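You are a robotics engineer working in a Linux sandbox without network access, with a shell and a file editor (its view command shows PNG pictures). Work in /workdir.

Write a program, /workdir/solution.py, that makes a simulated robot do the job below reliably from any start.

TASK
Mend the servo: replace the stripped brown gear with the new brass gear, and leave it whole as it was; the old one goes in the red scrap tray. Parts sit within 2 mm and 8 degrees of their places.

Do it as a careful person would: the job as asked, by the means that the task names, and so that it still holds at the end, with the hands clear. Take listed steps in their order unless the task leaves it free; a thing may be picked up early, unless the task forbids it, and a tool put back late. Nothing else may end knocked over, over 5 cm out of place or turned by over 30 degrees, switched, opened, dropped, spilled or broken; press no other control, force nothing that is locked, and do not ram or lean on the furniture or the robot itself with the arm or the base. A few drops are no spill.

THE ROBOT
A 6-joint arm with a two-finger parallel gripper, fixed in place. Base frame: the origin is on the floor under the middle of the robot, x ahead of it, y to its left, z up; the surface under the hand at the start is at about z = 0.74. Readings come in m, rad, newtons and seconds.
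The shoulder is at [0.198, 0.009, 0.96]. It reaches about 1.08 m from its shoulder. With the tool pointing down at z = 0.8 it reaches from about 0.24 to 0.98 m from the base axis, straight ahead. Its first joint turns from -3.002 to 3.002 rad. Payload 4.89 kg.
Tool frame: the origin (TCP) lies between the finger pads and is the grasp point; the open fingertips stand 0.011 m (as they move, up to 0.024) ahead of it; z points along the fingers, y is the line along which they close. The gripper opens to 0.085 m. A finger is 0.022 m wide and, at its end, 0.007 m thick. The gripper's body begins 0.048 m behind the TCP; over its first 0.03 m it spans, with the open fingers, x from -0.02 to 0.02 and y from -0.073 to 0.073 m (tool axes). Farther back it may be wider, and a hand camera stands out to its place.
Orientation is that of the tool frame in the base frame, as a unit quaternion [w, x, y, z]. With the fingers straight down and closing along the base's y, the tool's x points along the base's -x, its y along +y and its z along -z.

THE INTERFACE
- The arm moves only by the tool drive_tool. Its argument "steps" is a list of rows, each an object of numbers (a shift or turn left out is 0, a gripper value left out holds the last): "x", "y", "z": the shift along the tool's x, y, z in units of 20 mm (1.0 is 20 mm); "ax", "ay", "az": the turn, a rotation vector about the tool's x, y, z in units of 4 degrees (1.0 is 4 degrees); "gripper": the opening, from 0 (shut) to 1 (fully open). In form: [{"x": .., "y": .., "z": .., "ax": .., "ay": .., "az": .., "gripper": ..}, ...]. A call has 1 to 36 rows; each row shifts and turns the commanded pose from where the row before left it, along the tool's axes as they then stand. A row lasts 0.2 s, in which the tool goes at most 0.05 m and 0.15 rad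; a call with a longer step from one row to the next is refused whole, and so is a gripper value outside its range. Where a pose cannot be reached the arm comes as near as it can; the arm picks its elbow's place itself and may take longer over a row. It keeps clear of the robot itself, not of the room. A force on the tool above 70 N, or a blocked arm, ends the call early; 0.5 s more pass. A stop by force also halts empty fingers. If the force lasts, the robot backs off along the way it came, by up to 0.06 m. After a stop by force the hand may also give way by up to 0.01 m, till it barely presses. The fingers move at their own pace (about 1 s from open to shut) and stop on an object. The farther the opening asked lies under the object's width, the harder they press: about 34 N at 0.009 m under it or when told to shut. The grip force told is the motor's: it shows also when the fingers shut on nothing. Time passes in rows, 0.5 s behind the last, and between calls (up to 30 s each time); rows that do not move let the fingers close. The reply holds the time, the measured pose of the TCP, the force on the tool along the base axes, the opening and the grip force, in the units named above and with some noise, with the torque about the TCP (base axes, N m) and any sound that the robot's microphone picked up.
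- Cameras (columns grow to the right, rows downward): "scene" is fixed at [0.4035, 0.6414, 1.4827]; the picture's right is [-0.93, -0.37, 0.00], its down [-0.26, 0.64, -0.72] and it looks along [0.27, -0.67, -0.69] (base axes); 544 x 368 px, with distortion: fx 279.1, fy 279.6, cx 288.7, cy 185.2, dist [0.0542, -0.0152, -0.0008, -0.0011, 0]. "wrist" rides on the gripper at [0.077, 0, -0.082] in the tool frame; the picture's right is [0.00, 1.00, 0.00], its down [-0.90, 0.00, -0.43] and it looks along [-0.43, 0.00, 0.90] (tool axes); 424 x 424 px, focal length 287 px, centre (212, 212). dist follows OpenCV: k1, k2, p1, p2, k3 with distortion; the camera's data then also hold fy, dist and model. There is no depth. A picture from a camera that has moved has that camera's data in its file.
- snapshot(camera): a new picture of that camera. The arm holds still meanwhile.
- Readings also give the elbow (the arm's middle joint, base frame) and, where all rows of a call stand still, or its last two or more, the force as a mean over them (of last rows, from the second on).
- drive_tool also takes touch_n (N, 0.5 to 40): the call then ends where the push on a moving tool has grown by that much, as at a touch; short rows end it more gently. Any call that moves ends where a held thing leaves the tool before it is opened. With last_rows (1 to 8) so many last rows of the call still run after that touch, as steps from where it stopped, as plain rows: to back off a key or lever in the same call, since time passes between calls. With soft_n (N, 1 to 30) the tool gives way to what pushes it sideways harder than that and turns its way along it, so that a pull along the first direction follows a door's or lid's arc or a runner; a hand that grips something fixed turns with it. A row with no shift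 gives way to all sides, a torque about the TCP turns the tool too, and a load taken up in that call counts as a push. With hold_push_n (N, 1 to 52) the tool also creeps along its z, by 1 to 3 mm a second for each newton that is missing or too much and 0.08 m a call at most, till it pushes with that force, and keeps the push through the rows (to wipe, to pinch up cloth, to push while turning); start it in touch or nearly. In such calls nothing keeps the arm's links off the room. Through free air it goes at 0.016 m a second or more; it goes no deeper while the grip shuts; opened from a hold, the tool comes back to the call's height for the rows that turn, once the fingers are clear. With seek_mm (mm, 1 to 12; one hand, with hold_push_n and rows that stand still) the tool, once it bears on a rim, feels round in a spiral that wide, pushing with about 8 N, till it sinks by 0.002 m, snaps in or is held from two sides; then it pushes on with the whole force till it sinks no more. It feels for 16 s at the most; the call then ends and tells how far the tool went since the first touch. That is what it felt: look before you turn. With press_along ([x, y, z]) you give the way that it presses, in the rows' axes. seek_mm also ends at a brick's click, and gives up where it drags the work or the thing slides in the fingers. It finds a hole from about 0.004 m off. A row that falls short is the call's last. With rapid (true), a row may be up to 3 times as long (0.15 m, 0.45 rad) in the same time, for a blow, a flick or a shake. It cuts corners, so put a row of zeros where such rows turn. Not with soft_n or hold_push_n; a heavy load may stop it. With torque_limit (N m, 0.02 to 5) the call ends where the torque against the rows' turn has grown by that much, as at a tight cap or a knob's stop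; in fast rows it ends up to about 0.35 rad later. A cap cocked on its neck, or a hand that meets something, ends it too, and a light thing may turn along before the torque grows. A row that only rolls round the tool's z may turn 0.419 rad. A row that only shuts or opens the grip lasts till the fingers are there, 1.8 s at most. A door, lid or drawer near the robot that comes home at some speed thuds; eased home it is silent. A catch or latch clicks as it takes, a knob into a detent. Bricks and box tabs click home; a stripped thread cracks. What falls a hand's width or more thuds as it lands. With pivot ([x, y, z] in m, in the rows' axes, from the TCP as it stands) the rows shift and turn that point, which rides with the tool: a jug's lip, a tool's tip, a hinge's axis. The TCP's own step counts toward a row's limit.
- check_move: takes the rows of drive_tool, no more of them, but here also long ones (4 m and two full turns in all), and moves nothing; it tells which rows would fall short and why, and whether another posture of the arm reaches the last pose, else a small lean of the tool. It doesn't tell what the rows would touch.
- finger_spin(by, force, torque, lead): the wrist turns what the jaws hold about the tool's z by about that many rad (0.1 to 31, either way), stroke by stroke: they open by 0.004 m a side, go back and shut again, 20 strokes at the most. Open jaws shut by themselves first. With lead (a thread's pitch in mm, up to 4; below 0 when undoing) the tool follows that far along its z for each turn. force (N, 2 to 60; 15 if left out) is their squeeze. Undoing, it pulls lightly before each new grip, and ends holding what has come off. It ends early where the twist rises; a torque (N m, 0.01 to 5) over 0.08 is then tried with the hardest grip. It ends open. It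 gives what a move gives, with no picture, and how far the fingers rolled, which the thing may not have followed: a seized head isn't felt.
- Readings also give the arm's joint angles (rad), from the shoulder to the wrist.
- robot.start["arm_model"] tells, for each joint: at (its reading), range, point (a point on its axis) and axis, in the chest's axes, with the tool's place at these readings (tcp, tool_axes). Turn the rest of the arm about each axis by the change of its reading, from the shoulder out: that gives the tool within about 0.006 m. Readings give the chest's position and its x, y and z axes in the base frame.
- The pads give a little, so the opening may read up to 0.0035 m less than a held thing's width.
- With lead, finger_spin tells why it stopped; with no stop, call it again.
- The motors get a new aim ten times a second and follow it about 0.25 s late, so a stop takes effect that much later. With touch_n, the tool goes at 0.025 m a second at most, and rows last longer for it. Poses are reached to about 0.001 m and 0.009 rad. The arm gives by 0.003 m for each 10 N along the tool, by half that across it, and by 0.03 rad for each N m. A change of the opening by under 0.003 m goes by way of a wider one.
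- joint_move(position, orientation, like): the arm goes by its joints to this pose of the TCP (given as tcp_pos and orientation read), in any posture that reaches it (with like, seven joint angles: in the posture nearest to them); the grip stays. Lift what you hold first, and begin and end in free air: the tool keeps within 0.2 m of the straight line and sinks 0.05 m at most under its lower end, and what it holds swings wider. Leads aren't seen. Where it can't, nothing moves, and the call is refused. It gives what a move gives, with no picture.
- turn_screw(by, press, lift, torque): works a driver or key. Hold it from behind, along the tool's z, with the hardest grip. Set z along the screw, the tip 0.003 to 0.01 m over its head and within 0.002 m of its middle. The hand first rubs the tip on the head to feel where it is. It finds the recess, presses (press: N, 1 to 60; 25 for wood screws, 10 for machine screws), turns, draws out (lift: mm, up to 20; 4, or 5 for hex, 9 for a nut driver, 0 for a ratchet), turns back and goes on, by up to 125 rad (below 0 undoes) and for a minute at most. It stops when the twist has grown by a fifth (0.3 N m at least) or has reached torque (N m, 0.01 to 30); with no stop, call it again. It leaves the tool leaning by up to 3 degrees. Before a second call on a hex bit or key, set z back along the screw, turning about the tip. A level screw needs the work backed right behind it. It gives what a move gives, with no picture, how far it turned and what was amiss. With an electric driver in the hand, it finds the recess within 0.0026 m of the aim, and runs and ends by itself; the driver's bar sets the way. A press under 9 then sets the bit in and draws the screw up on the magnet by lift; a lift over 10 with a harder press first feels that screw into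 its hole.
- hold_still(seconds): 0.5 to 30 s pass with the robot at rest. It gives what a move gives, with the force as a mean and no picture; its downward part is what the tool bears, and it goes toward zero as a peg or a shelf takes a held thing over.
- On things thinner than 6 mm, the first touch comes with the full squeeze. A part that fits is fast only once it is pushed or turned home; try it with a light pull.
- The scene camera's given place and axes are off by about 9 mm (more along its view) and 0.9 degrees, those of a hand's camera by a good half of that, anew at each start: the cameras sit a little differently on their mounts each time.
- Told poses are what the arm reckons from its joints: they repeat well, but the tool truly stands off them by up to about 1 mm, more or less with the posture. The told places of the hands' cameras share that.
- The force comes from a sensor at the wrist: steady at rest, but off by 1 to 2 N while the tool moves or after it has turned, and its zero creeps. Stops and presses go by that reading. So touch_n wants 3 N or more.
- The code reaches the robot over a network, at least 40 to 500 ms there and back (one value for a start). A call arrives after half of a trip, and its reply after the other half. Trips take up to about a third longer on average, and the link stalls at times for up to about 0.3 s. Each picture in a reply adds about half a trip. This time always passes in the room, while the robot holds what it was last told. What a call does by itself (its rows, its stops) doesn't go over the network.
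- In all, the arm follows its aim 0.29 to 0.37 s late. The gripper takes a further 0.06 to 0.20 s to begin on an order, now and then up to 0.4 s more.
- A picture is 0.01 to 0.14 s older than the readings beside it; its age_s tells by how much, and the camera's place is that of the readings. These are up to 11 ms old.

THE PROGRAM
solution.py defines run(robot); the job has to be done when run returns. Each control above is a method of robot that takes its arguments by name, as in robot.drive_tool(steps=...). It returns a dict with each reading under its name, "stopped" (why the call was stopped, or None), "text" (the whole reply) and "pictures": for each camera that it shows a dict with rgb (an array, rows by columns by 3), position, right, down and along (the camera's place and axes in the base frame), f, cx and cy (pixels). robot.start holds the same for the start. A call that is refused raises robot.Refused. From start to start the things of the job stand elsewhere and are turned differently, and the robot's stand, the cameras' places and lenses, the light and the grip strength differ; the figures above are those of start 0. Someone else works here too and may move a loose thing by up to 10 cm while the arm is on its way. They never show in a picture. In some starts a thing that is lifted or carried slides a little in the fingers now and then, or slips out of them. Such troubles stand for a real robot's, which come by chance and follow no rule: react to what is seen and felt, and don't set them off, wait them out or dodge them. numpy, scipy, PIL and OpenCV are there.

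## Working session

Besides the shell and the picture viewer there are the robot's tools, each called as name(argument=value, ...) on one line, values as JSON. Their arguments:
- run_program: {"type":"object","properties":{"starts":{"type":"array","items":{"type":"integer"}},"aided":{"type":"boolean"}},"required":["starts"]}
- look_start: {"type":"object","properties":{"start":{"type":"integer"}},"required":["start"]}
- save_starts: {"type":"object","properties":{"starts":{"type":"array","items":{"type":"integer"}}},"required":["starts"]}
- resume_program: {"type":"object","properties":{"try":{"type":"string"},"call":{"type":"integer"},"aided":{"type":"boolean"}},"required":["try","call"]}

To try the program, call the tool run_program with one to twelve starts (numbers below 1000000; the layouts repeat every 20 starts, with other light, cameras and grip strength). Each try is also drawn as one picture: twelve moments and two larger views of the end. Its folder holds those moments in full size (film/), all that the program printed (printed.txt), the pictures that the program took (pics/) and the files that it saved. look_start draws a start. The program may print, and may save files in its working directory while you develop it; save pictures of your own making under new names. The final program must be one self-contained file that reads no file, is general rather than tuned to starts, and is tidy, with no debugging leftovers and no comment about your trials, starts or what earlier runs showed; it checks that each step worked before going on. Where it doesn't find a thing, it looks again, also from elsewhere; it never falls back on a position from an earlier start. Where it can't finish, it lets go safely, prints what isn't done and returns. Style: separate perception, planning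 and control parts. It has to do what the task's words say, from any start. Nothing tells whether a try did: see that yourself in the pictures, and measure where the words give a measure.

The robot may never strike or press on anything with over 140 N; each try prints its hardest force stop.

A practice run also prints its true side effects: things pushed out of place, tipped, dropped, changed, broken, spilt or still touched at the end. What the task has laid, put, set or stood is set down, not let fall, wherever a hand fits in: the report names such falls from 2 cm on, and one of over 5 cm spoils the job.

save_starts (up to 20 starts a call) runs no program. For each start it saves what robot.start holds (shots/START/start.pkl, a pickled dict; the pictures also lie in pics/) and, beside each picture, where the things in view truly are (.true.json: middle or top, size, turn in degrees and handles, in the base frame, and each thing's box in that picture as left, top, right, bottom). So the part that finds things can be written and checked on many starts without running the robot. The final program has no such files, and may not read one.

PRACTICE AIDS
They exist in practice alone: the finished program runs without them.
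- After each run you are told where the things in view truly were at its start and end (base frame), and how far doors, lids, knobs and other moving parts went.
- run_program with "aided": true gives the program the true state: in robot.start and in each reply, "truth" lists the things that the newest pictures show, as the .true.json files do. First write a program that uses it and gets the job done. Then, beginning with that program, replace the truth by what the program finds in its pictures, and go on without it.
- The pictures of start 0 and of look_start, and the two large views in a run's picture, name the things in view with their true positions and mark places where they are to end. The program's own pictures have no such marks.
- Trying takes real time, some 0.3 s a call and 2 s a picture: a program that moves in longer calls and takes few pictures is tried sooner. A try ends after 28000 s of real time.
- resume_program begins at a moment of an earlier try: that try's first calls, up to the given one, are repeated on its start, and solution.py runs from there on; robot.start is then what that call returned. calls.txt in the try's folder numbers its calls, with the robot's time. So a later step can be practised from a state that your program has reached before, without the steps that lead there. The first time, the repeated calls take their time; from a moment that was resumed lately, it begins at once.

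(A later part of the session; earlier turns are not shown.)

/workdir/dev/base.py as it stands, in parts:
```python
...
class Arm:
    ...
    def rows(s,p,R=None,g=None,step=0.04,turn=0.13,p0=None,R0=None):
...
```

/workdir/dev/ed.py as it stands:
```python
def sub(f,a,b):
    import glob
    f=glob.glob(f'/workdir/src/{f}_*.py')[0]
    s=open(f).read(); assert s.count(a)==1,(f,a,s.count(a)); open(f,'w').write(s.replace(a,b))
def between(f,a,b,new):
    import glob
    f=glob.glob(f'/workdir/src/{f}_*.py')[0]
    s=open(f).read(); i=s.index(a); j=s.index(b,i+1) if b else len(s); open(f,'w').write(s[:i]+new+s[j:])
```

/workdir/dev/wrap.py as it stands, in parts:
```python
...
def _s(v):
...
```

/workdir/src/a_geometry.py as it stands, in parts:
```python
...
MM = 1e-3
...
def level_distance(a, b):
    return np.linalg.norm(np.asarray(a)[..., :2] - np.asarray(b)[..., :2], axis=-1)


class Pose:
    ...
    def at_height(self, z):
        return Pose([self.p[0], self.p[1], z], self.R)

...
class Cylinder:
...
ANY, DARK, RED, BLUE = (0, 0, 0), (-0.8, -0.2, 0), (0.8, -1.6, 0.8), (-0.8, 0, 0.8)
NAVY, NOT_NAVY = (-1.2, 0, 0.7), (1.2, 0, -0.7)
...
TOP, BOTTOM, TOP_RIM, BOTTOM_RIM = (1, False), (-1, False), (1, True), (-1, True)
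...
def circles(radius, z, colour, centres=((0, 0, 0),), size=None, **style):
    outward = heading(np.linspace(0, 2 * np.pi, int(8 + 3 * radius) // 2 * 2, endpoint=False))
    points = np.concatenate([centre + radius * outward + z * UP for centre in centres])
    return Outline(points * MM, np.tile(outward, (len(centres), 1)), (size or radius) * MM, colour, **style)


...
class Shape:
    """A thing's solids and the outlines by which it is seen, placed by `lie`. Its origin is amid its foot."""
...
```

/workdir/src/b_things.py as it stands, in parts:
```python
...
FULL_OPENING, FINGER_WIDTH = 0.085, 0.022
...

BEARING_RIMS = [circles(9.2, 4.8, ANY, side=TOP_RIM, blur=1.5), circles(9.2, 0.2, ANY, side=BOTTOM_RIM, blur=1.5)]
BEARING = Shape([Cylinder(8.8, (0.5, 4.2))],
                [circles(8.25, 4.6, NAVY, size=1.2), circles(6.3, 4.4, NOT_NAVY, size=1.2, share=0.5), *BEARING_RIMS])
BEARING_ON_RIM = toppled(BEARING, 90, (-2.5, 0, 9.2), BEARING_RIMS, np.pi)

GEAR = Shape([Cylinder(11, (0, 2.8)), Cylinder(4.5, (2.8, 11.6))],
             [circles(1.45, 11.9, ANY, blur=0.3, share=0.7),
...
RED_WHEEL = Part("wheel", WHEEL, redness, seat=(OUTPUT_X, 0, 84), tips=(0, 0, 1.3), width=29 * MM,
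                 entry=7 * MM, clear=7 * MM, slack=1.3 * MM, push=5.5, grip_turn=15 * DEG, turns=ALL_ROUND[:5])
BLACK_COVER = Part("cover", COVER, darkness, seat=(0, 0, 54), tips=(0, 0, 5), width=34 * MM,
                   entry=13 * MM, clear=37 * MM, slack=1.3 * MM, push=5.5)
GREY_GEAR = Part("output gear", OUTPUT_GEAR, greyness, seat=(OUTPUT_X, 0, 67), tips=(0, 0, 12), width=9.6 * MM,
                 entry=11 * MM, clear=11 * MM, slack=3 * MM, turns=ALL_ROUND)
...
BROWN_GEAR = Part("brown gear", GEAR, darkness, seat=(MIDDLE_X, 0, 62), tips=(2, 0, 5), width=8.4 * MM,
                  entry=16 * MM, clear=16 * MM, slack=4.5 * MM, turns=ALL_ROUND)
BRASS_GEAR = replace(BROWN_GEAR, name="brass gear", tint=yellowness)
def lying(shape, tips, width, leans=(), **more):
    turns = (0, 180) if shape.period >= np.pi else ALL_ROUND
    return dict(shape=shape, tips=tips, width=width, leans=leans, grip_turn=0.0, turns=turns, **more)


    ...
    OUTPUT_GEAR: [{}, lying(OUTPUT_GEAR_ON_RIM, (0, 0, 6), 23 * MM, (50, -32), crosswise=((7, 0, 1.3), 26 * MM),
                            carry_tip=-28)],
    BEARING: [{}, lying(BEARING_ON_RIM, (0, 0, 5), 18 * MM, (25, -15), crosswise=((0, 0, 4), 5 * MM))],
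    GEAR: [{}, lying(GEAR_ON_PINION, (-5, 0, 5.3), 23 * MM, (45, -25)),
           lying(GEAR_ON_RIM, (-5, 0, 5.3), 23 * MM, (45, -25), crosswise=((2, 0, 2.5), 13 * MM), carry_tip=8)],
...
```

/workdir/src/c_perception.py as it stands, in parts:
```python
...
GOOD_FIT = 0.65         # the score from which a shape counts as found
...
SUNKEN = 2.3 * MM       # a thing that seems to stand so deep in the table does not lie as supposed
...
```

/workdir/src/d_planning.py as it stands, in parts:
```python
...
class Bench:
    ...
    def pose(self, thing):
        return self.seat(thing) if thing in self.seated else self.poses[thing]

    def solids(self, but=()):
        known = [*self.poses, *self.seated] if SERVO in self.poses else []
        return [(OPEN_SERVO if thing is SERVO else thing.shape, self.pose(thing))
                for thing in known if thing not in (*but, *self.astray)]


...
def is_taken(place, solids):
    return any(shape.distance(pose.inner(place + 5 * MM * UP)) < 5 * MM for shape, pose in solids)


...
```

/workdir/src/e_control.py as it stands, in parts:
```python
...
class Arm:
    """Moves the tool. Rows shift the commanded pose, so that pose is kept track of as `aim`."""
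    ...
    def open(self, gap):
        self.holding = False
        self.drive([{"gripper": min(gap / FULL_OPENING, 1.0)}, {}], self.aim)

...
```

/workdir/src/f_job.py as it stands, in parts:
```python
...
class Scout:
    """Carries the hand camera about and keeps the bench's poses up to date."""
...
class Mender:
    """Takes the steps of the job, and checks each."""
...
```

```bash
cd /workdir && cat src/f_job.py
```

```text
# ======================================================================================
# The job
# ======================================================================================

TRIES = 6


class Scout:
    """Carries the hand camera about and keeps the bench's poses up to date."""

    def __init__(self, robot, arm, bench):
        self.robot, self.arm, self.bench = robot, arm, bench
        self.mount = Pose()

    def look(self, hiders=()):
        return View(self.robot.snapshot(camera="wrist")["pictures"]["wrist"], self.mount, [*hiders, self.arm.hand])

    def look_from(self, tool, hiders=()):
        self.arm.travel(unwound(tool), self.bench.table_z + CARRY_HEIGHT)
        return self.look(hiders)

    def overlook(self, place, hiders=(), aside=0.0):
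        tool = Pose.downward([*place[:2], self.bench.table_z + OVERVIEW_HEIGHT], homeward(place))
        return self.look_from(in_range(tool @ Pose([0, aside, 0])), hiders)

    def candidates(self, thing, shapes, places, depth=4 * MM):
        """Look from above each place in turn, and yield the poses at which a thing seems to show one of shapes."""
        z, before = self.bench.table_z, self.bench.poses.get(thing)
        hiders = [] if thing is SERVO else self.bench.solids(but=[thing])
        for place in places:
            for shape, guess in sightings(self.overlook(place, hiders), thing, shapes, z, depth, before):
                if not within_reach(guess.p) or is_taken(guess.at_height(z).p, hiders):
                    continue
                pose, score = self.from_two_sides(replace(thing, shape=shape), guess, depth, hiders)
                if is_convincing(pose, score, before):
                    yield like_turned(pose, shape, before.yaw if before else homeward(pose.p) + np.pi)

    def from_two_sides(self, thing, guess, depth, hiders):
        """A thing's pose near guess and its score. If glare spoils one side, go farther to the other.

        It may seem off the table's level by depth. What does not stand on the table, like a print, scores nothing.
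        """
        def sight(aside):
            view = self.overlook(guess.p, hiders, aside)
            pose, score = recognise(view, shape, guess, 0.8 * shape.radius, np.pi, depth)
            return score, aside, view, pose

        shape, z = thing.shape, self.bench.table_z
        (worse, _, second, _), (better, side, first, seen) = sorted(map(sight, (-0.07, 0.07)))
        if worse < CLEAR_FIT < better:
            second = self.overlook(guess.p, hiders, 2.8 * side)
        pose, score = triangulate([first, second], shape, seen)
        free = not isinstance(thing, Part) or is_flat_around([first, second], pose.at_height(z).p, shape.radius)
        return pose, score if free and abs(pose.p[2] - z) < depth + 12 * MM else 0.0

    def find(self, thing, places, depth=4 * MM):
        if pose := next(self.candidates(thing, [thing.shape], places, depth), None):
            return pose
        raise Unfinished(f"the {thing.name} was not found")

    def find_loose(self, thing):
        poses = self.bench.poses
        poses[thing] = self.find(thing, lookouts(poses.get(thing, poses[SERVO]).p))

    def hints(self):
        """Places where the scene camera shows something like the servo or the scrap tray."""
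        start = self.robot.start
        joints = [(Shape([Box(*[(-75, 75)] * 3)]), Pose(np.add(point, start["chest position"])))
                  for point in start["arm_model"]["point"][:-1]]
        view = View(start["pictures"]["scene"], hiders=joints)
        return [place for thing in (SERVO, TRAY)
                for place in list(filter(within_reach, patches(view, thing, self.bench.table_z)[:8]))[:1]]

    def find_servo(self):
        """Find the closed servo, and use it to learn how the hand camera sits and how high the table is."""
        places = self.hints() + sweep(self.arm.pose.p)
        for attempt in range(TRIES):
            servo = self.find(SERVO, places, 15 * MM)
            places.insert(0, servo.p)
            turn = (0, 30, -30)[attempt % 3] * DEG
            view = self.look_from(Pose.downward(servo.p + 0.2 * UP, homeward(servo.p) + turn))
            servo, _ = recognise(view, CLOSED_SERVO, servo, 15 * MM, depth=5 * MM)
            wheel, score = recognise(view, WHEEL, servo.shifted(RED_WHEEL.seat[2] * MM * UP), 28 * MM, np.pi)
            if score < FAIR_FIT:
                continue
            if servo.inner(wheel.p)[0] > 0:
                servo = servo.turned(np.pi * UP)
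            views = []
            for tool in calibration_poses(wheel.p, max(servo.p[2], self.bench.table_z)):
                self.arm.move(tool)
                views.append(self.look())
            mount, (servo, wheel), scores = calibrate(views, [(CLOSED_SERVO, servo), (WHEEL, wheel)])
            if scores[:, 0].min() < FAIR_FIT or np.median(scores[:, 1]) < GOOD_FIT:
                continue
            if table_z := self.feel_height(servo):
                self.mount = mount.shifted((table_z - servo.p[2]) * UP @ view.told.R)
                self.bench.table_z, self.bench.poses[SERVO] = table_z, servo.at_height(table_z)
                return
        raise Unfinished("the servo could not be measured")

    def feel_height(self, servo):
        """The table's height, by a touch on the wheel: pictures cannot tell a higher table from a lower camera."""
        wheel = servo.outer(np.array(RED_WHEEL.seat) * MM)
        stack = wheel[2] - servo.p[2] + WHEEL_HEIGHT + fingertip_reach(0)
        low, high = np.sort([servo.p[2], self.bench.table_z]) + stack
        self.arm.move(Pose.downward([*wheel[:2], high + 28 * MM], homeward(wheel)))
        self.arm.open(0)
        self.arm.lower(high + 12 * MM)
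        height = self.arm.press(low - 10 * MM, 2)
        self.arm.rise(20 * MM)
        return height and height - stack

    def check_servo(self, view):
        """Update the servo's pose from a close view; returns whether it still is about where it was."""
        bench, before = self.bench, self.bench.poses[SERVO]
        pose, score = recognise(view, OPEN_SERVO, before, 8 * MM, 6 * DEG)
        if score < GOOD_FIT:
            pose = self.find(SERVO, lookouts(before.p))
        bench.poses[SERVO] = pose.at_height(bench.table_z)
        return score >= GOOD_FIT and level_distance(pose.p, before.p) < 3 * MM

    def check_tray(self, view):
        """Update the scrap tray's pose from a view; returns whether it still is about where it was."""
        before = self.bench.poses[TRAY]
        pose, score = recognise(view, SCRAP_TRAY, before, 15 * MM, 6 * DEG)
        if score < FAIR_FIT:
            self.find_loose(TRAY)
            return False
        self.bench.poses[TRAY] = pose
        return level_distance(pose.p, before.p) < 5 * MM

    def parking_place(self, part):
        servo = self.bench.poses[SERVO].p
        centre = servo + 0.14 * heading(homeward(servo))
        for aside in (0, -0.12, 0.12):
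            if pose := parking_pose(part, self.bench, *bare_table(self.overlook(centre, aside=aside), centre)):
                return pose
        raise Unfinished(f"there is no room to lay the {part.name}")

    def measurements(self, part, guess):
        """Yield a part's pose as seen from one side and from just over its grasp, and then with the other side."""
        bench, seated = self.bench, part in self.bench.seated
        for turn in (60 * DEG, -45 * DEG):
            hiders = bench.solids(but=[part, SERVO] if seated else [part]) + [(MIDDLE_PIN, bench.poses[SERVO])]
            hover = hover_pose(part, guess, hiders)
            turn *= np.sign(wrap(homeward(hover.p) - hover.yaw) or 1)
            side = self.look_from(hover.turned(turn * UP).at_height(bench.table_z + CARRY_HEIGHT), hiders)
            pose, score = recognise(side, part.shape, guess, (5 if seated else 25) * MM, 24 * DEG)
            if score > FAIR_FIT:
                near = self.look_from(hover_pose(part, pose, hiders), hiders)
                pose, score = triangulate([side, near], part.shape, pose)
            if score > FAIR_FIT:
                yield pose

    def locate(self, part):
        """Measure a loose part; None if it does not lie where and how it did."""
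        bench = self.bench
        for pose in self.measurements(part, bench.poses[part]):
            if pose.p[2] > bench.table_z - SUNKEN:
                bench.poses[part] = pose
                return pose
        bench.astray.add(part)
        return None

    def find_astray(self, part):
        """Search for a part; returns the one of its lies that fits best from close by, and its pose."""
        bench, ways, before = self.bench, lies(part), self.bench.poses[part]
        guesses = self.candidates(part, [lie.shape for lie in ways], 2 * lookouts(before.p))
        for guess, turns in zip(guesses, cycle([(-50, 50), (0, 100), (-100, 0)])):
            tool = Pose.downward(guess.p, homeward(guess.p)).at_height(bench.table_z + CARRY_HEIGHT)
            views = [self.look_from(tool.turned(turn * DEG * UP), bench.solids()) for turn in turns]
            lie, pose, score = best_lie(views, ways, guess, bench.table_z)
            if score > GOOD_FIT:
                return lie, like_turned(pose, lie.shape, before.yaw)
        raise Unfinished(f"the {part.name} was not found")

    def locate_seat(self, part):
        """Measure the servo from just over the grasp of a part that sits on it."""
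        bench = self.bench
        for _ in range(TRIES):
            if self.check_servo(self.look_from(hover_pose(part, bench.seat(part)), bench.solids(but=[SERVO]))):
                return bench.seat(part)
        raise Unfinished("the servo could not be measured")

    def sees_seated(self, part, aside, above, turn):
        """Whether a part is seen at its seat, and off it by no more than these."""
        for pose in self.measurements(part, self.bench.seat(part)):
            off = self.locate_seat(part).inverse() @ pose
            if np.hypot(*off.p[:2]) < aside and -2 * MM < off.p[2] < above and abs(off.yaw) < turn:
                return True
        return False


class Mender:
    """Takes the steps of the job, and checks each."""

    def __init__(self, robot):
        self.arm, self.bench = Arm(robot), Bench()
        self.scout = Scout(robot, self.arm, self.bench)
        self.held = None            # the part in the hand
        self.grip = None            # its pose in the tool frame
        self.rest = None            # where it can be laid aside
        self.home = None            # the part that was last felt to go home
        self.misses = 0             # grasps that have failed in a row
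        self.regrips = Counter()    # how often each part was laid aside to be gripped anew

    def steps(self):
        """Each step's name, action, check and thing."""
        return ([("find the servo, the scrap tray and the brass gear", self.survey, self.is_found, BRASS_GEAR)]
                + [(f"take off the {part.name}", self.take_off, self.is_off, part)
                   for part in (RED_WHEEL, BLACK_COVER, GREY_GEAR)]
                + [("put the brown gear in the scrap tray", self.scrap, self.is_scrapped, BROWN_GEAR)]
                + [(f"fit the {part.name}", self.fit, self.is_fitted, part) for part in (BRASS_GEAR, GREY_GEAR)]
                + [("see that the bearing is on the output gear", self.fit, self.is_on_gear, BALL_BEARING)]
                + [(f"fit the {part.name}", self.fit, self.is_fitted, part) for part in (BLACK_COVER, RED_WHEEL)]
                + [("see that the brown gear is still in the scrap tray", self.scrap, self.is_scrapped, BROWN_GEAR)])

    def take(self, action, check, part):
        """Repeat an action until its check passes."""
        for _ in range(2 * TRIES):
            if check(part):
                return
            try:
                (self.retrieve if part in self.bench.astray else action)(part)
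            except Slipped:
                self.note_slip(part)
        raise Unfinished(f"each try with the {part.name} failed")

    # Checks

    def is_found(self, part):
        return part in self.bench.poses

    def is_off(self, part):
        return part not in self.bench.seated | self.bench.astray and self.scout.locate(part) is not None

    def is_scrapped(self, part):
        bench = self.bench
        if part in bench.seated:
            return False
        view = self.scout.overlook(bench.poses[TRAY].p, bench.solids(but=[TRAY, part]))
        self.scout.check_tray(view)
        fits = (recognise(view, lie.shape, bench.poses[part], 50 * MM, np.pi) for lie in lies(part))
        return any(score > GOOD_FIT and TRAY_INSIDE.distance(bench.poses[TRAY].inner(pose.p)) < 0
                   for pose, score in fits)

    def is_fitted(self, part):
        return part is self.home and self.scout.sees_seated(part, aside=1.7 * MM, above=part.slack, turn=5 * DEG)

    def is_on_gear(self, part):
        """The bearing rides on the output gear, and counts as a part of its own only once that has fallen."""
        rides = part not in (*self.bench.poses, *self.bench.seated)
        return rides or self.scout.sees_seated(part, aside=1.7 * MM, above=part.slack, turn=np.pi)

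    # Actions

    def survey(self, spare):
        self.scout.find_servo()
        self.scout.find_loose(TRAY)
        self.scout.find_loose(spare)

    def take_off(self, part):
        self.rest = self.scout.parking_place(part)
        if self.pick(part):
            self.lay_aside()

    def scrap(self, part):
        bench, self.rest = self.bench, None
        if not self.pick(part):
            return
        for _ in range(TRIES):
            tray = bench.poses[TRAY].p
            place = Pose.upright([*tray[:2], bench.table_z + TRAY_FLOOR], homeward(tray) + np.pi)
            view = self.look_past_part(place, 25 * MM, bench.solids(but=[TRAY]))
            if self.scout.check_tray(view) and self.set_down(place):
                return
        self.lay_aside()

    def fit(self, part):
        """Put a part on its seat. One that seems to have slid is gripped anew, and after two times led by feel."""
        self.home = None
        if not self.pick(part):
            return
        for nudge in NUDGES:
            if not self.sight_seat(part) and self.regrips[part] < 2:
                break
            if self.insert(part, nudge):
                self.bench.seated.add(part)
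                self.home = part
                self.let_go()
                return
        self.regrips[part] += 1
        self.lay_aside()

    def retrieve(self, part):
        """Find a part that has gone astray. If it has tumbled, fetch it to where the hand can lean, and turn it up."""
        bench, place = self.bench, None
        for _ in range(2 * TRIES):
            lie, pose = self.scout.find_astray(part)
            bench.poses[part] = pose
            if not lie.leans and is_handy(part, pose):
                bench.astray.remove(part)
                return
            there = place and level_distance(pose.p, place.p) < 30 * MM and abs(wrap(pose.yaw - place.yaw)) < 25 * DEG
            hold = lie if there else roomiest_hold(lie, pose, bench.solids())
            place = place or self.scout.parking_place(lie if lie.leans else hold)
            bench.poses[hold] = pose
            if self.pick(hold):
                bench.poses[part], self.rest = place, tipped_over(hold, place)
                self.lay_aside()
            del bench.poses[hold]
        raise Unfinished(f"the {part.name} could not be stood up")

    # Handling

    def carry_to(self, tool):
        if not self.arm.travel(tool, self.bench.table_z + CARRY_HEIGHT):
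            raise Unfinished("a place is out of the arm's reach")

    def pick(self, part):
        """Grip a part and lift it clear, tipping a tumbled one on the way up; returns whether that worked."""
        arm, bench, lean = self.arm, self.bench, part.leans[0] if part.leans else 0
        arm.open(part.width + FINGER_ROOM)
        if part in bench.seated:
            pose, offset = self.scout.locate_seat(part), Pose()
        elif pose := self.scout.locate(part):
            offsets = [Pose()] if lean else grasp_offsets(part, pose, bench.solids(but=[part]))
            offset, self.rest = offsets[self.misses % len(offsets)], pose
        else:
            return False
        tool = grasp_pose(part, pose @ offset, lean)
        if offset.yaw or lean:
            self.carry_to(tool.at_height(bench.table_z + CARRY_HEIGHT))
        arm.move(tool.shifted(HOVER * UP))
        arm.trim(0.35 * MM)
        if not (arm.lower(tool.p[2]) and arm.grip(part.width)):
            self.misses += 1
            arm.open(part.width + FINGER_ROOM)
            arm.rise(HOVER)
            return False
        grip = tool.inverse() @ (pose if part.shape.period else pose.turned(offset.yaw * UP))
        self.held, self.grip, self.misses = part, grip.shifted((arm.pose.inner(pose.p) - grip.p) * [1, 0, 1]), 0
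        bench.seated.discard(part)
        bench.poses.pop(part, None)
        if part.leans:
            tool = tipped_over(part, tool @ self.grip) @ self.grip.inverse()
            arm.move(tool.at_height(bench.table_z + CARRY_HEIGHT), step=25 * MM, rest=0)
        else:
            arm.rise(part.entry + 3 * MM, 3 * MM)
        return True

    def let_go(self):
        part, self.held = self.held, None
        self.arm.open(part.width + FINGER_ROOM)
        self.arm.rise(HOVER, 10 * MM, rest=1)

    def note_slip(self, part):
        """See whether a part that has left the fingers fell on its seat; if not, it is looked for below them."""
        bench, last, self.held = self.bench, self.arm.pose @ self.grip, None
        self.arm.rise(HOVER)
        self.arm.open(part.width + FINGER_ROOM)
        bench.seated.add(part)
        if not self.scout.sees_seated(part, aside=3 * MM, above=part.entry + 3 * MM, turn=np.pi):
            bench.seated.remove(part)
            for piece in (part, BALL_BEARING) if part is GREY_GEAR else (part,):
                bench.poses[piece] = Pose.upright([*last.p[:2], bench.table_z], last.yaw)
                bench.astray.add(piece)

    def set_down(self, pose):
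        """Lower the held part to pose, and let go if it is felt to stand there; returns whether it does."""
        tool = pose @ self.grip.inverse()
        self.carry_to(tool.shifted(HOVER * UP))
        if not (self.arm.lower(tool.p[2] + 10 * MM) and self.arm.press(tool.p[2] - 10 * MM, 2)):
            return False
        self.bench.poses[self.held] = pose
        self.let_go()
        return True

    def lay_aside(self):
        for _ in range(TRIES):
            if self.rest and self.set_down(self.rest):
                return
            self.rest = self.scout.parking_place(self.held)
        raise Unfinished(f"the {self.held.name} could not be set down")

    def look_past_part(self, pose, back, hiders):
        """Look at the place where the held part is to go, with the hand drawn back from it."""
        tool = (pose @ self.grip.inverse()).at_height(self.bench.table_z + CARRY_HEIGHT + 10 * MM)
        view = self.scout.look_from(tool @ Pose([-back, 0, 0]), hiders)
        view.hiders.append((self.held.shape, self.arm.pose @ self.grip))
        return view

    def sight_seat(self, part):
        """Measure the servo and the part in the fingers; returns False if the part has slid in them."""
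        bench = self.bench
        for _ in range(TRIES):
            view = self.look_past_part(bench.seat(part), 25 * MM + part.shape.radius, bench.solids(but=[SERVO]))
            if self.scout.check_servo(view):
                view.hiders = [self.arm.hand]
                grip = held_pose(view, part.shape, self.grip, self.arm.pose)
                self.grip = grip or self.grip
                return grip is not None
        raise Unfinished("the servo could not be measured")

    def insert(self, part, nudge):
        """Lower the held part on its seat, feeling for it if need be; returns whether it went home."""
        arm, seat = self.arm, self.bench.seat(part)
        tool = seat.shifted(seat.R @ nudge) @ self.grip.inverse()

        def is_home(height):
            return arm.snapped or height < tool.p[2] + part.slack

        self.carry_to(tool.shifted((part.clear + 8 * MM) * UP))
        arm.snapped = False
        arm.trim(0.25 * MM)
        arm.lower(tool.p[2] + part.entry + 3 * MM)
        height = arm.press(tool.p[2] - 5 * MM, part.push)
        if height and (is_home(height) or is_home(arm.seek(part.push))):
            return True
        arm.rise(part.entry + 3 * MM, 3 * MM)
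        return False

    def leave(self):
        """Set down what is still held, and take the hand clear."""
        with suppress(Slipped, Unfinished):
            if self.held:
                self.lay_aside()
        self.arm.holding = False
        self.arm.move(in_range(self.arm.aim.at_height(self.bench.table_z + OVERVIEW_HEIGHT)), step=25 * MM)


def run(robot):
    mender = Mender(robot)
    steps = mender.steps()
    try:
        while steps:
            mender.take(*steps[0][1:])
            steps.pop(0)
        print("The servo is mended and the brown gear is in the scrap tray.")
    except (Unfinished, robot.Refused) as reason:
        print(f"Stopped: {reason}. Not done: {'; '.join(step[0] for step in steps)}.")
    mender.leave()
```

```bash
cd /workdir && ls dev /tmp/*.py; cat dev/build.sh dev/ed.py; cat /tmp/x_toss.py; cat dev/tumbled.py
```

```text
/tmp/a.py
/tmp/b.py
/tmp/bore.py
/tmp/bore2.py
/tmp/bore3.py
/tmp/c.py
/tmp/c1.py
/tmp/c2.py
/tmp/c3.py
/tmp/c4.py
/tmp/c5.py
/tmp/c6.py
/tmp/dev_prev.py
/tmp/e1.py
/tmp/e2.py
/tmp/e3.py
/tmp/e4.py
/tmp/e5.py
/tmp/e6.py
/tmp/fr.py
/tmp/h2.py
/tmp/l2.py
/tmp/l3.py
/tmp/level.py
/tmp/level2.py
/tmp/lies.py
/tmp/m.py
/tmp/m2.py
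/tmp/park.py
/tmp/sg.py
/tmp/sg2.py
/tmp/state.py
/tmp/t.py
/tmp/v.py
/tmp/x_drop.py
/tmp/x_find.py
/tmp/x_flip.py
/tmp/x_full.py
/tmp/x_land.py
/tmp/x_map.py
/tmp/x_mv.py
/tmp/x_off.py
/tmp/x_peek.py
/tmp/x_pinch.py
/tmp/x_probe.py
/tmp/x_r.py
/tmp/x_rest.py
/tmp/x_toss.py
/tmp/x_tumble.py
/tmp/x_two.py

dev:
again.py
base.py
build.sh
cal.pkl
cal.py
calls.py
collect.py
cov.py
ed.py
exp.py
final_v1.py
final_v2.py
final_v3.py
final_v4.py
final_v5.py
final_v6.py
final_v7.py
finds.py
heights.py
held.py
last_dev.py
lib.py
lie.py
m_scene0.png
m_scene10.png
m_wrist0.png
mont.py
pairs.py
rank.py
scores.py
sheet.py
show.py
state.py
stats.py
t1.py
t2.py
t3.py
t4.py
t5.py
tumbled.py
v.png
v2.png
vis.py
weak.py
wrap.py
#!/bin/bash
cd /workdir; cat src/[a-f]_*.py > solution.py; [ "$1" = dev ] && cat dev/wrap.py >> solution.py; [ -n "$2" ] && cat $2 >> solution.py; python -c "import solution" ; rm -rf __pycache__; wc -l solution.py
def sub(f,a,b):
    import glob
    f=glob.glob(f'/workdir/src/{f}_*.py')[0]
    s=open(f).read(); assert s.count(a)==1,(f,a,s.count(a)); open(f,'w').write(s.replace(a,b))
def between(f,a,b,new):
    import glob
    f=glob.glob(f'/workdir/src/{f}_*.py')[0]
    s=open(f).read(); i=s.index(a); j=s.index(b,i+1) if b else len(s); open(f,'w').write(s[:i]+new+s[j:])

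# whole job; once all three are parked, they are turned over (using the truth), then the job goes on
_rng=np.random.default_rng()
def _tr(part): return [t for t in _T.values() if part.name.split()[0] in t['name']][0]
def _roll(m,c,yaw,width,before,after,deep=4,to=None,quick=False):
    arm,z=m.arm,m.bench.table_z
    def tool(c,yaw,lean):
        t=Pose.upright(c,yaw).turned(lean*DEG*heading(yaw+np.pi/2))@Pose.downward([0,0,-deep*MM],np.pi)
        return t@Pose(-fingertip_reach(width)*UP)
    t=tool(c,yaw,before); low=t.outer([[x,0,fingertip_reach(width)] for x in(-.011,.011)])[:,2].min(); t=t.shifted(max(z+1.5*MM-low,0)*UP)
    arm.open(width+FINGER_ROOM); m.carry_to(t.shifted(HOVER*UP)); arm.trim(.4*MM); arm.lower(t.p[2]); arm.grip(width); arm.holding=False
    g=t.turned((after-before)*DEG*heading(yaw+np.pi/2),np.array(c)); arm.move(g.at_height(z+CARRY_HEIGHT),step=25*MM)
    if to: g=g.turned((to.yaw-yaw)*UP,np.array(c)).shifted((to.p-c)*[1,1,0])
    m.carry_to(g.shifted(HOVER*UP)); arm.lower(g.p[2]+16*MM); arm.press(g.p[2]-15*MM,2); arm.open(width+FINGER_ROOM); arm.rise(HOVER,10*MM)
    m.scout.look_from(Pose.downward(g.p,homeward(g.p)).at_height(z+CARRY_HEIGHT))
def _toss(m,part):
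    b=m.bench; home=b.poses[part]; place=m.scout.parking_place(lies(part)[1]); y=place.yaw
    C=lambda p=part: np.array(_tr(p)['centre'])
    if part is GREY_GEAR and _rng.random()<.5:
        to=m.scout.parking_place(part); _roll(m,C(BALL_BEARING),home.yaw,18*MM,0,0,1,to); _notes.append('BEARING OFF')
        if _rng.random()<.6:
            _roll(m,C(BALL_BEARING),y,18*MM,0,0,1,place); _roll(m,C(BALL_BEARING)-5*MM*heading(y),y,18*MM,52,-38,2)
            _roll(m,C(BALL_BEARING),y,18*MM,0,0,3,to.turned(_rng.uniform(-1,1)*UP)); _notes.append(f"{_tr(BALL_BEARING)['tilt']}")
        place=m.scout.parking_place(lies(part)[1]); y=place.yaw
    if not m.pick(part): return
    m.rest=place.turned({BLACK_COVER:-90,RED_WHEEL:-15}.get(part,0)*DEG*UP); m.lay_aside()
    if part is RED_WHEEL:
        w=29*MM; _roll(m,C()+2*MM*UP-3*MM*heading(y),y,w,52,-38,2)
        if _tr(part)['tilt']<120 and _rng.random()<.75: _roll(m,C()-2*MM*heading(y),y,w,40,-25)
    if part is BLACK_COVER:
        w=68*MM
        for _ in range(_rng.integers(1,4)): _roll(m,C(),y,w,50,-32)
    if part is GREY_GEAR:
        w=23*MM; _roll(m,C()-8*MM*UP-4*MM*heading(y),y,w,50,-35,0)
    to=Pose.upright(home.p,homeward(home.p)+np.pi+_rng.uniform(-2.5,2.5))
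    if part is GREY_GEAR: _roll(m,C()+8*MM*heading(y),y,w,0,26,4,to,True)
    else: _roll(m,C(),y,w,0,0,4,to)
    _notes.append(f"TOSS {part.name[:5]} {_tr(part)['tilt']}"); b.poses[part]=home
    if part is not RED_WHEEL: b.astray.add(part)
    if part is GREY_GEAR: b.poses[BALL_BEARING]=home; b.astray.add(BALL_BEARING)
_take=Mender.take
def _take2(m,action,check,part):
    if action==m.fit and part in(RED_WHEEL,BLACK_COVER,GREY_GEAR):
        try: _toss(m,part)
        except Slipped: m.note_slip(part)
    return _take(m,action,check,part)
Mender.take=_take2
_ff=Scout.find_astray
def _ff2(s,p):
    r=_ff(s,p); t=_tr(p); _notes.append(f"{_s(r[0].shape)[-4:]}={t['tilt']}"); return r
Scout.find_astray=_ff2
_STEPS=(); _WATCH=('pick','insert','lower','press','set_down','sight_seat')
# usage: tumbled.py parts runs... : the choice among lies, done again on recorded close pairs
exec(open('/workdir/dev/lib.py').read())
import os
if os.path.exists('/tmp/over.py'): exec(open('/tmp/over.py').read())
from multiprocessing import Pool
N={'wheel':RED_WHEEL,'cover':BLACK_COVER,'output':GREY_GEAR,'bearing':BALL_BEARING,'brass':BRASS_GEAR,'brown':BROWN_GEAR}
def sname(s): return [k for k,x in globals().items() if x is s][0]
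def one(r):
    out=[]; P=pics(r); I=[i for i,p in enumerate(P) if p['tag'] in('find_astray','find_fallen')]
    for i in I[::2]:
        V=None
        for n in sys.argv[1].split(','):
            t=[t for t in P[i]['truth'] if n in t['name']]
            if not t: continue
            t=t[0]; V=V or [mk(P[i]),mk(P[i+1])]
            if level_distance(t['centre'],V[0].tool.p)>.02 or t['centre'][2]>.765 or (n=='bearing' and t['tilt'] not in range(80,100) and t['centre'][2]>.746): continue
            W=lies(N[n]); k=0 if t['tilt']<20 or (n=='bearing' and t['tilt']>160) else 1 if t['tilt']>160 or len(W)==2 else 2
            z=P[i]['table_z']; g=Pose.upright([*V[0].tool.p[:2],z],1.); F=[best_lie(V,[w],g,z) for w in W]
            po=F[k][1]; rival=max(f[2] for j,f in enumerate(F) if j!=k)
            dy=wrap(po.yaw-t['yaw']*DEG)/DEG if n=='cover' and k==0 else 0
            rr=80 if n=='cover' else 30
            out.append((sname(W[k].shape),F[k][2],rival,(po.p[2]-z)/MM,dy,r[:3]+r[9:]+f':{i}',[crop(v,po.outer(W[k].shape.middle),rr,110/rr,[(W[k].shape,po)]) for v in V]))
    return out
R=[r.split('/')[-2] for a in sys.argv[2:] for r in sorted(glob.glob(f'/workdir/runs/{a}*/log.txt'))]
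with Pool(2) as pool: O=sum(pool.map(one,R,1),[])
ims=[]
for k in sorted({o[0] for o in O}):
    L=sorted([o for o in O if o[0]==k],key=lambda o:o[1]); a=np.array([o[1:5] for o in L])
    print(k,len(a),'score',np.percentile(a[:,0],[0,15,50]),'margin',np.percentile(a[:,0]-a[:,1],[0,15,50]),'z',np.percentile(a[:,2],[0,50,100]),'yaw',np.abs(a[:,3]).max().round(),[o[5] for o in L[:3]])
    for o in L[:3]: ims+=[cv2.resize(i,(220,220)) for i in o[6]]
mont(ims,6)
```

```bash
cd /workdir && rm -rf /tmp/src_v8a && cp -r src /tmp/src_v8a && cat dev/wrap.py && echo ------- && cat /tmp/x_tumble.py && echo ------- && cat /tmp/x_full.py; cat dev/lib.py; nproc
```

```text
# ---- development logging (not part of the final program) ----
import pickle as _pk, sys as _sys, traceback as _tb, time as _time
Pose.tilt=property(lambda s: np.arccos(np.clip(s.R[2,2],-1,1)))
_L=[]; _notes=[]; _T={}
def _f(v,k=1000,n=1): return '['+' '.join(f'{x*k:.{n}f}' for x in np.ravel(v))+']'
def _s(v):
    if isinstance(v,Pose): return f'{_f(v.p,n=2)}@{v.yaw/DEG:.1f}/{min(v.tilt,np.pi-v.tilt)/DEG:.1f}'
    if isinstance(v,Thing): return v.name
    if isinstance(v,Shape): return ([k for k,x in globals().items() if x is v]+['shape'])[0]
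    if isinstance(v,View): return f'view{getattr(v,"n","")}'
    if isinstance(v,(list,tuple)): return '('+', '.join(map(_s,v[:6]))+')'
    if isinstance(v,np.ndarray): return _f(v,1,3) if v.size<13 else 'array'
    if isinstance(v,float): return f'{v:.4f}'
    return str(v) if isinstance(v,(int,str,type(None),np.bool_)) else getattr(v,'__name__','.')
_depth=[0]
def _trace(owner,name,enter=False):
    g=globals() if owner is None else None
    fn=g.get(name) if g else getattr(owner,name,None)
    if fn is None: return
    def w(*a,**k):
        head=f"{name}({', '.join(_s(x) for x in a[0 if g else 1:])})"
        if enter: _L.append('  '*_depth[0]+'> '+head)
        _depth[0]+=1
        try: r=fn(*a,**k)
        except Exception as e:
            _L.append('  '*_depth[0]+f'! {head} {e!r}')
            if name in _STEPS: _notes.append(f'{head} {e!r}')
            raise
        finally: _depth[0]-=1
        _L.append('  '*_depth[0]+f'= {head} -> {_s(r)}')
        if name in _WATCH and (r is None or r is False or r is np.False_): _notes.append(f"{name}({_s(a[1]) if len(a)>1 and isinstance(a[1],Thing) else ''})")
        if name=='find_loose' and a[0].bench.seated!=Bench().seated: _notes.append('FIND '+a[1].name)
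        if name=='is_fitted' and not r and a[1] in a[0].bench.seated: _notes.append('UNFIT '+a[1].name)
        if name=='is_scrapped' and not r and a[1] not in a[0].bench.seated: _notes.append('UNSCRAPPED')
        return r
    if g: g[name]=w
    else: setattr(owner,name,w)
_STEPS=('retrieve','survey','take_off','scrap','fit','is_off','is_scrapped','is_fitted')
_WATCH=('pick','insert','sight_seat','measure','check_servo','check_tray','feel_height','lower','press','set_down')
for _n in('best_lie','recognise','calibrate','parking_pose','held_pose'): _trace(None,_n)
for _n in('press','lower','grip','seek'): _trace(Arm,_n)
_trim=Arm.trim
def _trim2(self,*a):
    n=len(_L); e=self.pose.p-self.aim.p; _trim(self,*a); _L.append('  '*_depth[0]+f'= trim {_f(e)} -> {_f(self.pose.p-self.aim.p)} in {len(_L)-n}')
Arm.trim=_trim2
for _c in(Scout,Mender):
    for _n in list(vars(_c)):
        if _n[0]!='_' and _n not in('measurements','candidates','look','look_from','overlook','steps','carry_to','take','look_past_part') and callable(vars(_c)[_n]): _trace(_c,_n,True)
_refine=refine
def refine(views,*a,**k):
    r=_refine(views,*a,**k)
    if len(views)>1: _L.append('  '*_depth[0]+f'= refine {_s(views)} {_s(a[0])} {_s(a[1])} -> {_s(r)}')
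    return r
_look=Scout.look; _pics=[]
def _look2(self,*a,**k):
    v=_look(self,*a,**k); v.n=len(_pics)
    who=[f.name for f in _tb.extract_stack() if f.name not in('w','_look2','look_from','<genexpr>','<listcomp>')][-1]
    p=dict(self.robot.pic); p.update(gap=self.arm.gap,mount=(self.mount.p,self.mount.R),tag=who,truth=list(_T.values()),table_z=self.bench.table_z); _pics.append(p)
    return v
Scout.look=_look2
class _Robot:
    def __init__(s,r): s.r=r; s.Refused=r.Refused; s.start={k:v for k,v in r.start.items() if k!='truth'}; s.see(r.start); s.gap=1
    def see(s,o):
        out=''
        for t in o.pop('truth',None) or []:
            if 'centre' not in t: continue
            b=_T.get(t['name']); _T[t['name']]=t
            if b and (np.abs(np.subtract(b['centre'],t['centre'])).max()>0.0015 or abs(b.get('tilt',0)-t.get('tilt',0))>1): out+=f" |{t['name'].split()[1]} {_f(t['centre'],n=0)}@{t.get('yaw')}/{t.get('tilt')}"
        return out
    def snapshot(s,**k):
        o=s.r.snapshot(**k); s.pic=o['pictures'][k['camera']]; _L.append('  '*_depth[0]+f'pic {len(_pics)}'+s.see(o)); return o
    def __getattr__(s,name):
        def call(**k):
            o=getattr(s.r,name)(**k)
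            if 'tcp_pos' not in o: _L.append(f'{name} {o.get("text")}'); return o
            R=Rotation.from_quat(np.roll(o['orientation'],-1)).as_matrix()
            st=(o['stopped'] or '').replace('the force on the tool changed by as much as was asked','TOUCH').split('; the commanded')[0]
            if st and 'TOUCH' not in st: _notes.append('SANK' if 'it sank' in st else st[:120])
            F=o.get('mean force',o['ft_force'])
            if np.linalg.norm(F)>18: _notes.append(f"F{_f(F,1,0)}@{o['clock']}")
            _L.append('  '*_depth[0]+f"{o['clock']} n{len(k.get('steps',[]))}{'t' if 'touch_n' in k else ''} {_f(o['tcp_pos'])}@{Pose(R=R).yaw/DEG:.1f}/{180-Pose(R=R).tilt/DEG:.1f} F{_f(F,1)} g{o['finger_gap']*1000:.1f} {st} {o.get('heard') or ''}"+s.see(o))
            return o
        return call
_run=run
def run(robot):
    t=_time.process_time()
    try: _run(_Robot(robot))
    except Exception: _L.append(_tb.format_exc()); _notes.append(_tb.format_exc()[-500:])
    open('log.txt','w').write('\n'.join(_L)+'\n'); _pk.dump([{k:v for k,v in p.items() if k!='rgb'} for p in _pics],open('pics.pkl','wb'))
    if _T:
        def P(n): t=[t for t in _T.values() if n in t['name']][0]; return Pose.upright([*t['centre'][:2],t['foot_top_z'][0]],t['yaw']*DEG),t['tilt']
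        S=P('vice')[0]; bad=[]
        try:
            for n,seat in (('wheel',RED_WHEEL.seat),('cover',BLACK_COVER.seat),('output',GREY_GEAR.seat),('brass',BRASS_GEAR.seat),('bearing',(-16,0,73)),('first',(1,0,54)),('second',(-16,0,58))):
                p,tilt=P(n); o=S.inverse()@p
                if np.linalg.norm(o.p/MM-seat)>1.9 or tilt>2 or (n in('wheel','cover') and abs(o.yaw)>4*DEG): bad.append(f'{n}{_f(o.p-np.array(seat)*MM)}@{o.yaw/DEG:.0f}/{tilt}')
            if level_distance(P('brown')[0].p,P('red scrap')[0].p)>.04: bad.append('brown')
        except IndexError: bad.append('?')
        print('TRUTH', bad or 'ok',end='; ')
    print(f'{len(_pics)} pics cpu {_time.process_time()-t:.0f};','; '.join(_notes)[:700])
-------

# whole job; both small gears are let go on their way until one landing was overturned (3 times at most)
_rng=np.random.default_rng()
_pick=Mender.pick; _drops=Counter()
def _tr(part): return [t for t in _T.values() if part.name.split()[0] in t['name']][0]
def _pick2(self,part,*a):
    b,arm=self.bench,self.arm
    r=_pick(self,part,*a)
    if r and part in (BROWN_GEAR,BRASS_GEAR) and _drops[part]<3:
        _drops[part]+=1
        arm.move(arm.aim.at_height(b.table_z+CARRY_HEIGHT),step=25*MM,rest=0)
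        to=b.poses[TRAY if part is BROWN_GEAR else SERVO].p
        goal=Pose(to,arm.aim.R).at_height(arm.aim.p[2])
        rows=path_rows(arm.aim,goal,35*MM)
        k=int(_rng.integers(0,max(1,len(rows)-3)))
        rows[k]=dict(rows[k],gripper=(part.width+8*MM)/FULL_OPENING)
        arm.holding=False; arm.drive(rows+[{}]*2,goal); arm.open(0); arm.holding=True
        t=_tr(part)
        if t['tilt']>90: _drops[part]=3
        _notes.append(f"DROP {part.name[:5]} {t['tilt']} z{t['centre'][2]}")
        arm.rise(0.001)
    return r
Mender.pick=_pick2
_ff=Scout.find_fallen
def _ff2(s,p):
    r=_ff(s,p); t=_tr(p); _notes.append(f"{_s(r[0].shape)[-3:]}={t['tilt']}"); return r
Scout.find_fallen=_ff2
_STEPS=(); _WATCH=('pick','insert','lower','press','set_down')
-------

# whole job; each part is let go once over the servo and noticed further on, and each laid part's place is falsified once
_rng=np.random.default_rng()
_pick=Mender.pick; _first=set()
def _pick2(self,part,*a):
    b,arm=self.bench,self.arm; seated=part in b.seated
    new=(part,seated) not in _first; _first.add((part,seated))
    if new and not seated:
        for _ in range(50):
            q=b.poses[part].shifted(_rng.uniform(.05,.1)*heading(_rng.uniform(0,6.28)))
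            if all(level_distance(q.p,o.p)>.09 for t,o in b.poses.items() if t is not part) and np.hypot(*q.p[:2])<np.hypot(*b.poses[part].p[:2])+.02:
                b.poses[part]=q; _notes.append('MOVE '+part.name); break
    r=_pick(self,part,*a)
    if r and seated and new and part is GREY_GEAR:
        arm.move(arm.aim.shifted(_rng.uniform(0,.015)*UP))
        arm.open(part.width+6*MM); arm.move(arm.aim.shifted(0.03*UP),arm.aim.shifted(0.03*UP+0.03*heading(homeward(arm.aim.p)))); arm.open(0); arm.holding=True
        t=[t for t in _T.values() if part.name.split()[0] in t['name']][0]
        _notes.append(f"DROP {part.name} tilt {t['tilt']}")
        arm.rise(0.001)
    return r
Mender.pick=_pick2
_STEPS=(); _WATCH=('pick','insert','lower','press','set_down')
import glob,pickle,time,re,sys,json
exec(''.join(open(f).read() for f in sorted(glob.glob('/workdir/src/[a-f]_*.py'))))
np.set_printoptions(precision=2,suppress=True,linewidth=170)
def pics(run):
    P=pickle.load(open(f'/workdir/runs/{run}/pics.pkl','rb'))
    for p,f in zip(P,sorted(glob.glob(f'/workdir/runs/{run}/pics/*wrist.png'),key=lambda f:int(f.split('/')[-1].split('_')[0]))[1:]): p['file']=f
    return P
def mk(p,m=None):
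    v=View(dict(p,rgb=cv2.imread(p['file'])[...,::-1]),m or Pose(*p['mount'])); v.tool=v.told@Pose([0.077,0,-0.0815],rotation([0,-25.5*DEG,0])@rotation(90*DEG*UP)).inverse(); v.hiders=[(hand_shape(p['gap']),v.tool)]; return v
def truth(p,n):
    t=[t for t in p['truth'] if n in t['name']][0]; return Pose.upright([*t['centre'][:2],t['foot_top_z'][0]],t['yaw']*DEG)
def poses(line):
    return [Pose.upright(np.array(m[:3],float)*MM,float(m[3])*DEG) for m in re.findall(r'\[(\S+) (\S+) (\S+)\]@(\S+?)/',line)]
def crop(v,point,r=60,sc=3,marks=()):
    c=v.project(np.array(point)); M=np.array([[sc,0,sc*(r-c[0])],[0,sc,sc*(r-c[1])]],float)
    im=cv2.warpAffine(v.rgb[...,::-1].astype(np.uint8),M,(int(2*r*sc),)*2,flags=cv2.INTER_CUBIC)
    for sh,po in marks:
        for q in Edges(v,sh,po).pixels: cv2.circle(im,tuple(np.round(M@[*q,1]).astype(int).tolist()),1,(0,255,0),-1)
    return im
def mont(ims,c):
    ims=list(ims)
    while len(ims)%c: ims.append(ims[0]*0)
    cv2.imwrite('/workdir/dev/v.png',np.vstack([np.hstack(ims[j:j+c]) for j in range(0,len(ims),c)]))
2
```

```bash
cd /workdir && cat > /tmp/e7.py <<'E'
exec(open('/workdir/dev/ed.py').read())
between('b','BEARING_RIMS = ','GEAR = Shape([Cylinder(11, (0, 2.8))','''BEARING = Shape([Cylinder(8.8, (0.5, 4.2))],
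                [circles(8.25, 4.6, NAVY, size=1.2), circles(6.3, 4.4, NOT_NAVY, size=1.2, share=0.5),
                 circles(9.2, 4.8, ANY, side=TOP_RIM, blur=1.5), circles(9.2, 0.2, ANY, side=BOTTOM_RIM, blur=1.5)])

''')
sub('b','''    BEARING: [{}, lying(BEARING_ON_RIM, (0, 0, 5), 18 * MM, (25, -15), crosswise=((0, 0, 4), 5 * MM))],
''','''    BEARING: [{}],
''')
sub('b','carry_tip=-28','carry_tip=-33')
sub('f','if pose.p[2] > bench.table_z - SUNKEN:','if part.leans or pose.p[2] > bench.table_z - SUNKEN:')
sub('f','''            if score > GOOD_FIT:
                return lie, like''','''            if score > GOOD_FIT and not is_taken(pose.at_height(bench.table_z).p, bench.solids()):
                return lie, like''')
E
python /tmp/e7.py && sed -i 's/find_fallen/find_astray/g' /tmp/x_tumble.py && cat > /tmp/x_slip.py <<'E'

# whole job; one or two parts are let go at a random moment of a carry
_rng=np.random.default_rng()
def _tr(part): return [t for t in _T.values() if part.name.split()[0] in t['name']][0]
_plan=[(p,s) for p in (RED_WHEEL,BLACK_COVER,GREY_GEAR) for s in (True,False)]+[(BROWN_GEAR,True),(BRASS_GEAR,False)]+[(GREY_GEAR,True),(GREY_GEAR,False)]
_plan={_plan[i] for i in _rng.choice(len(_plan),2,replace=False)}
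_pick=Mender.pick; _armed=[None]
def _pick2(m,part):
    key=(part,part in m.bench.seated); r=_pick(m,part)
    if r and key in _plan: _plan.remove(key); _armed[0]=part
    return r
Mender.pick=_pick2
_drive=Arm.drive
def _drive2(arm,rows,goal,**o):
    part=_armed[0]
    if part and arm.holding and not o and level_distance(goal.p,arm.aim.p)>.05:
        _armed[0]=None; rows=list(rows)
        n=max(i for i,r in enumerate(rows) if np.hypot(r.get('x',0),r.get('y',0))>.1)
        k=int(_rng.integers(0,max(1,n-1))); rows[k]=dict(rows[k],gripper=(part.width+7*MM)/FULL_OPENING)
        arm.holding=False; _drive(arm,rows[:n+1]+[{}]*2,goal); arm.aim=arm.pose; arm.open(0); arm.holding=True
        t=_tr(part); _notes.append(f"DROP {part.name[:5]} {t['tilt']} z{t['centre'][2]}")
        return _drive(arm,[{}],arm.aim)
    return _drive(arm,rows,goal,**o)
Arm.drive=_drive2
_ff=Scout.find_astray
def _ff2(s,p):
    r=_ff(s,p); t=_tr(p); _notes.append(f"{_s(r[0].shape)[-4:]}={t['tilt']}"); return r
Scout.find_astray=_ff2
_STEPS=(); _WATCH=('pick','insert','lower','press','set_down')
E
dev/build.sh dev
```

```text
1543 solution.py
```

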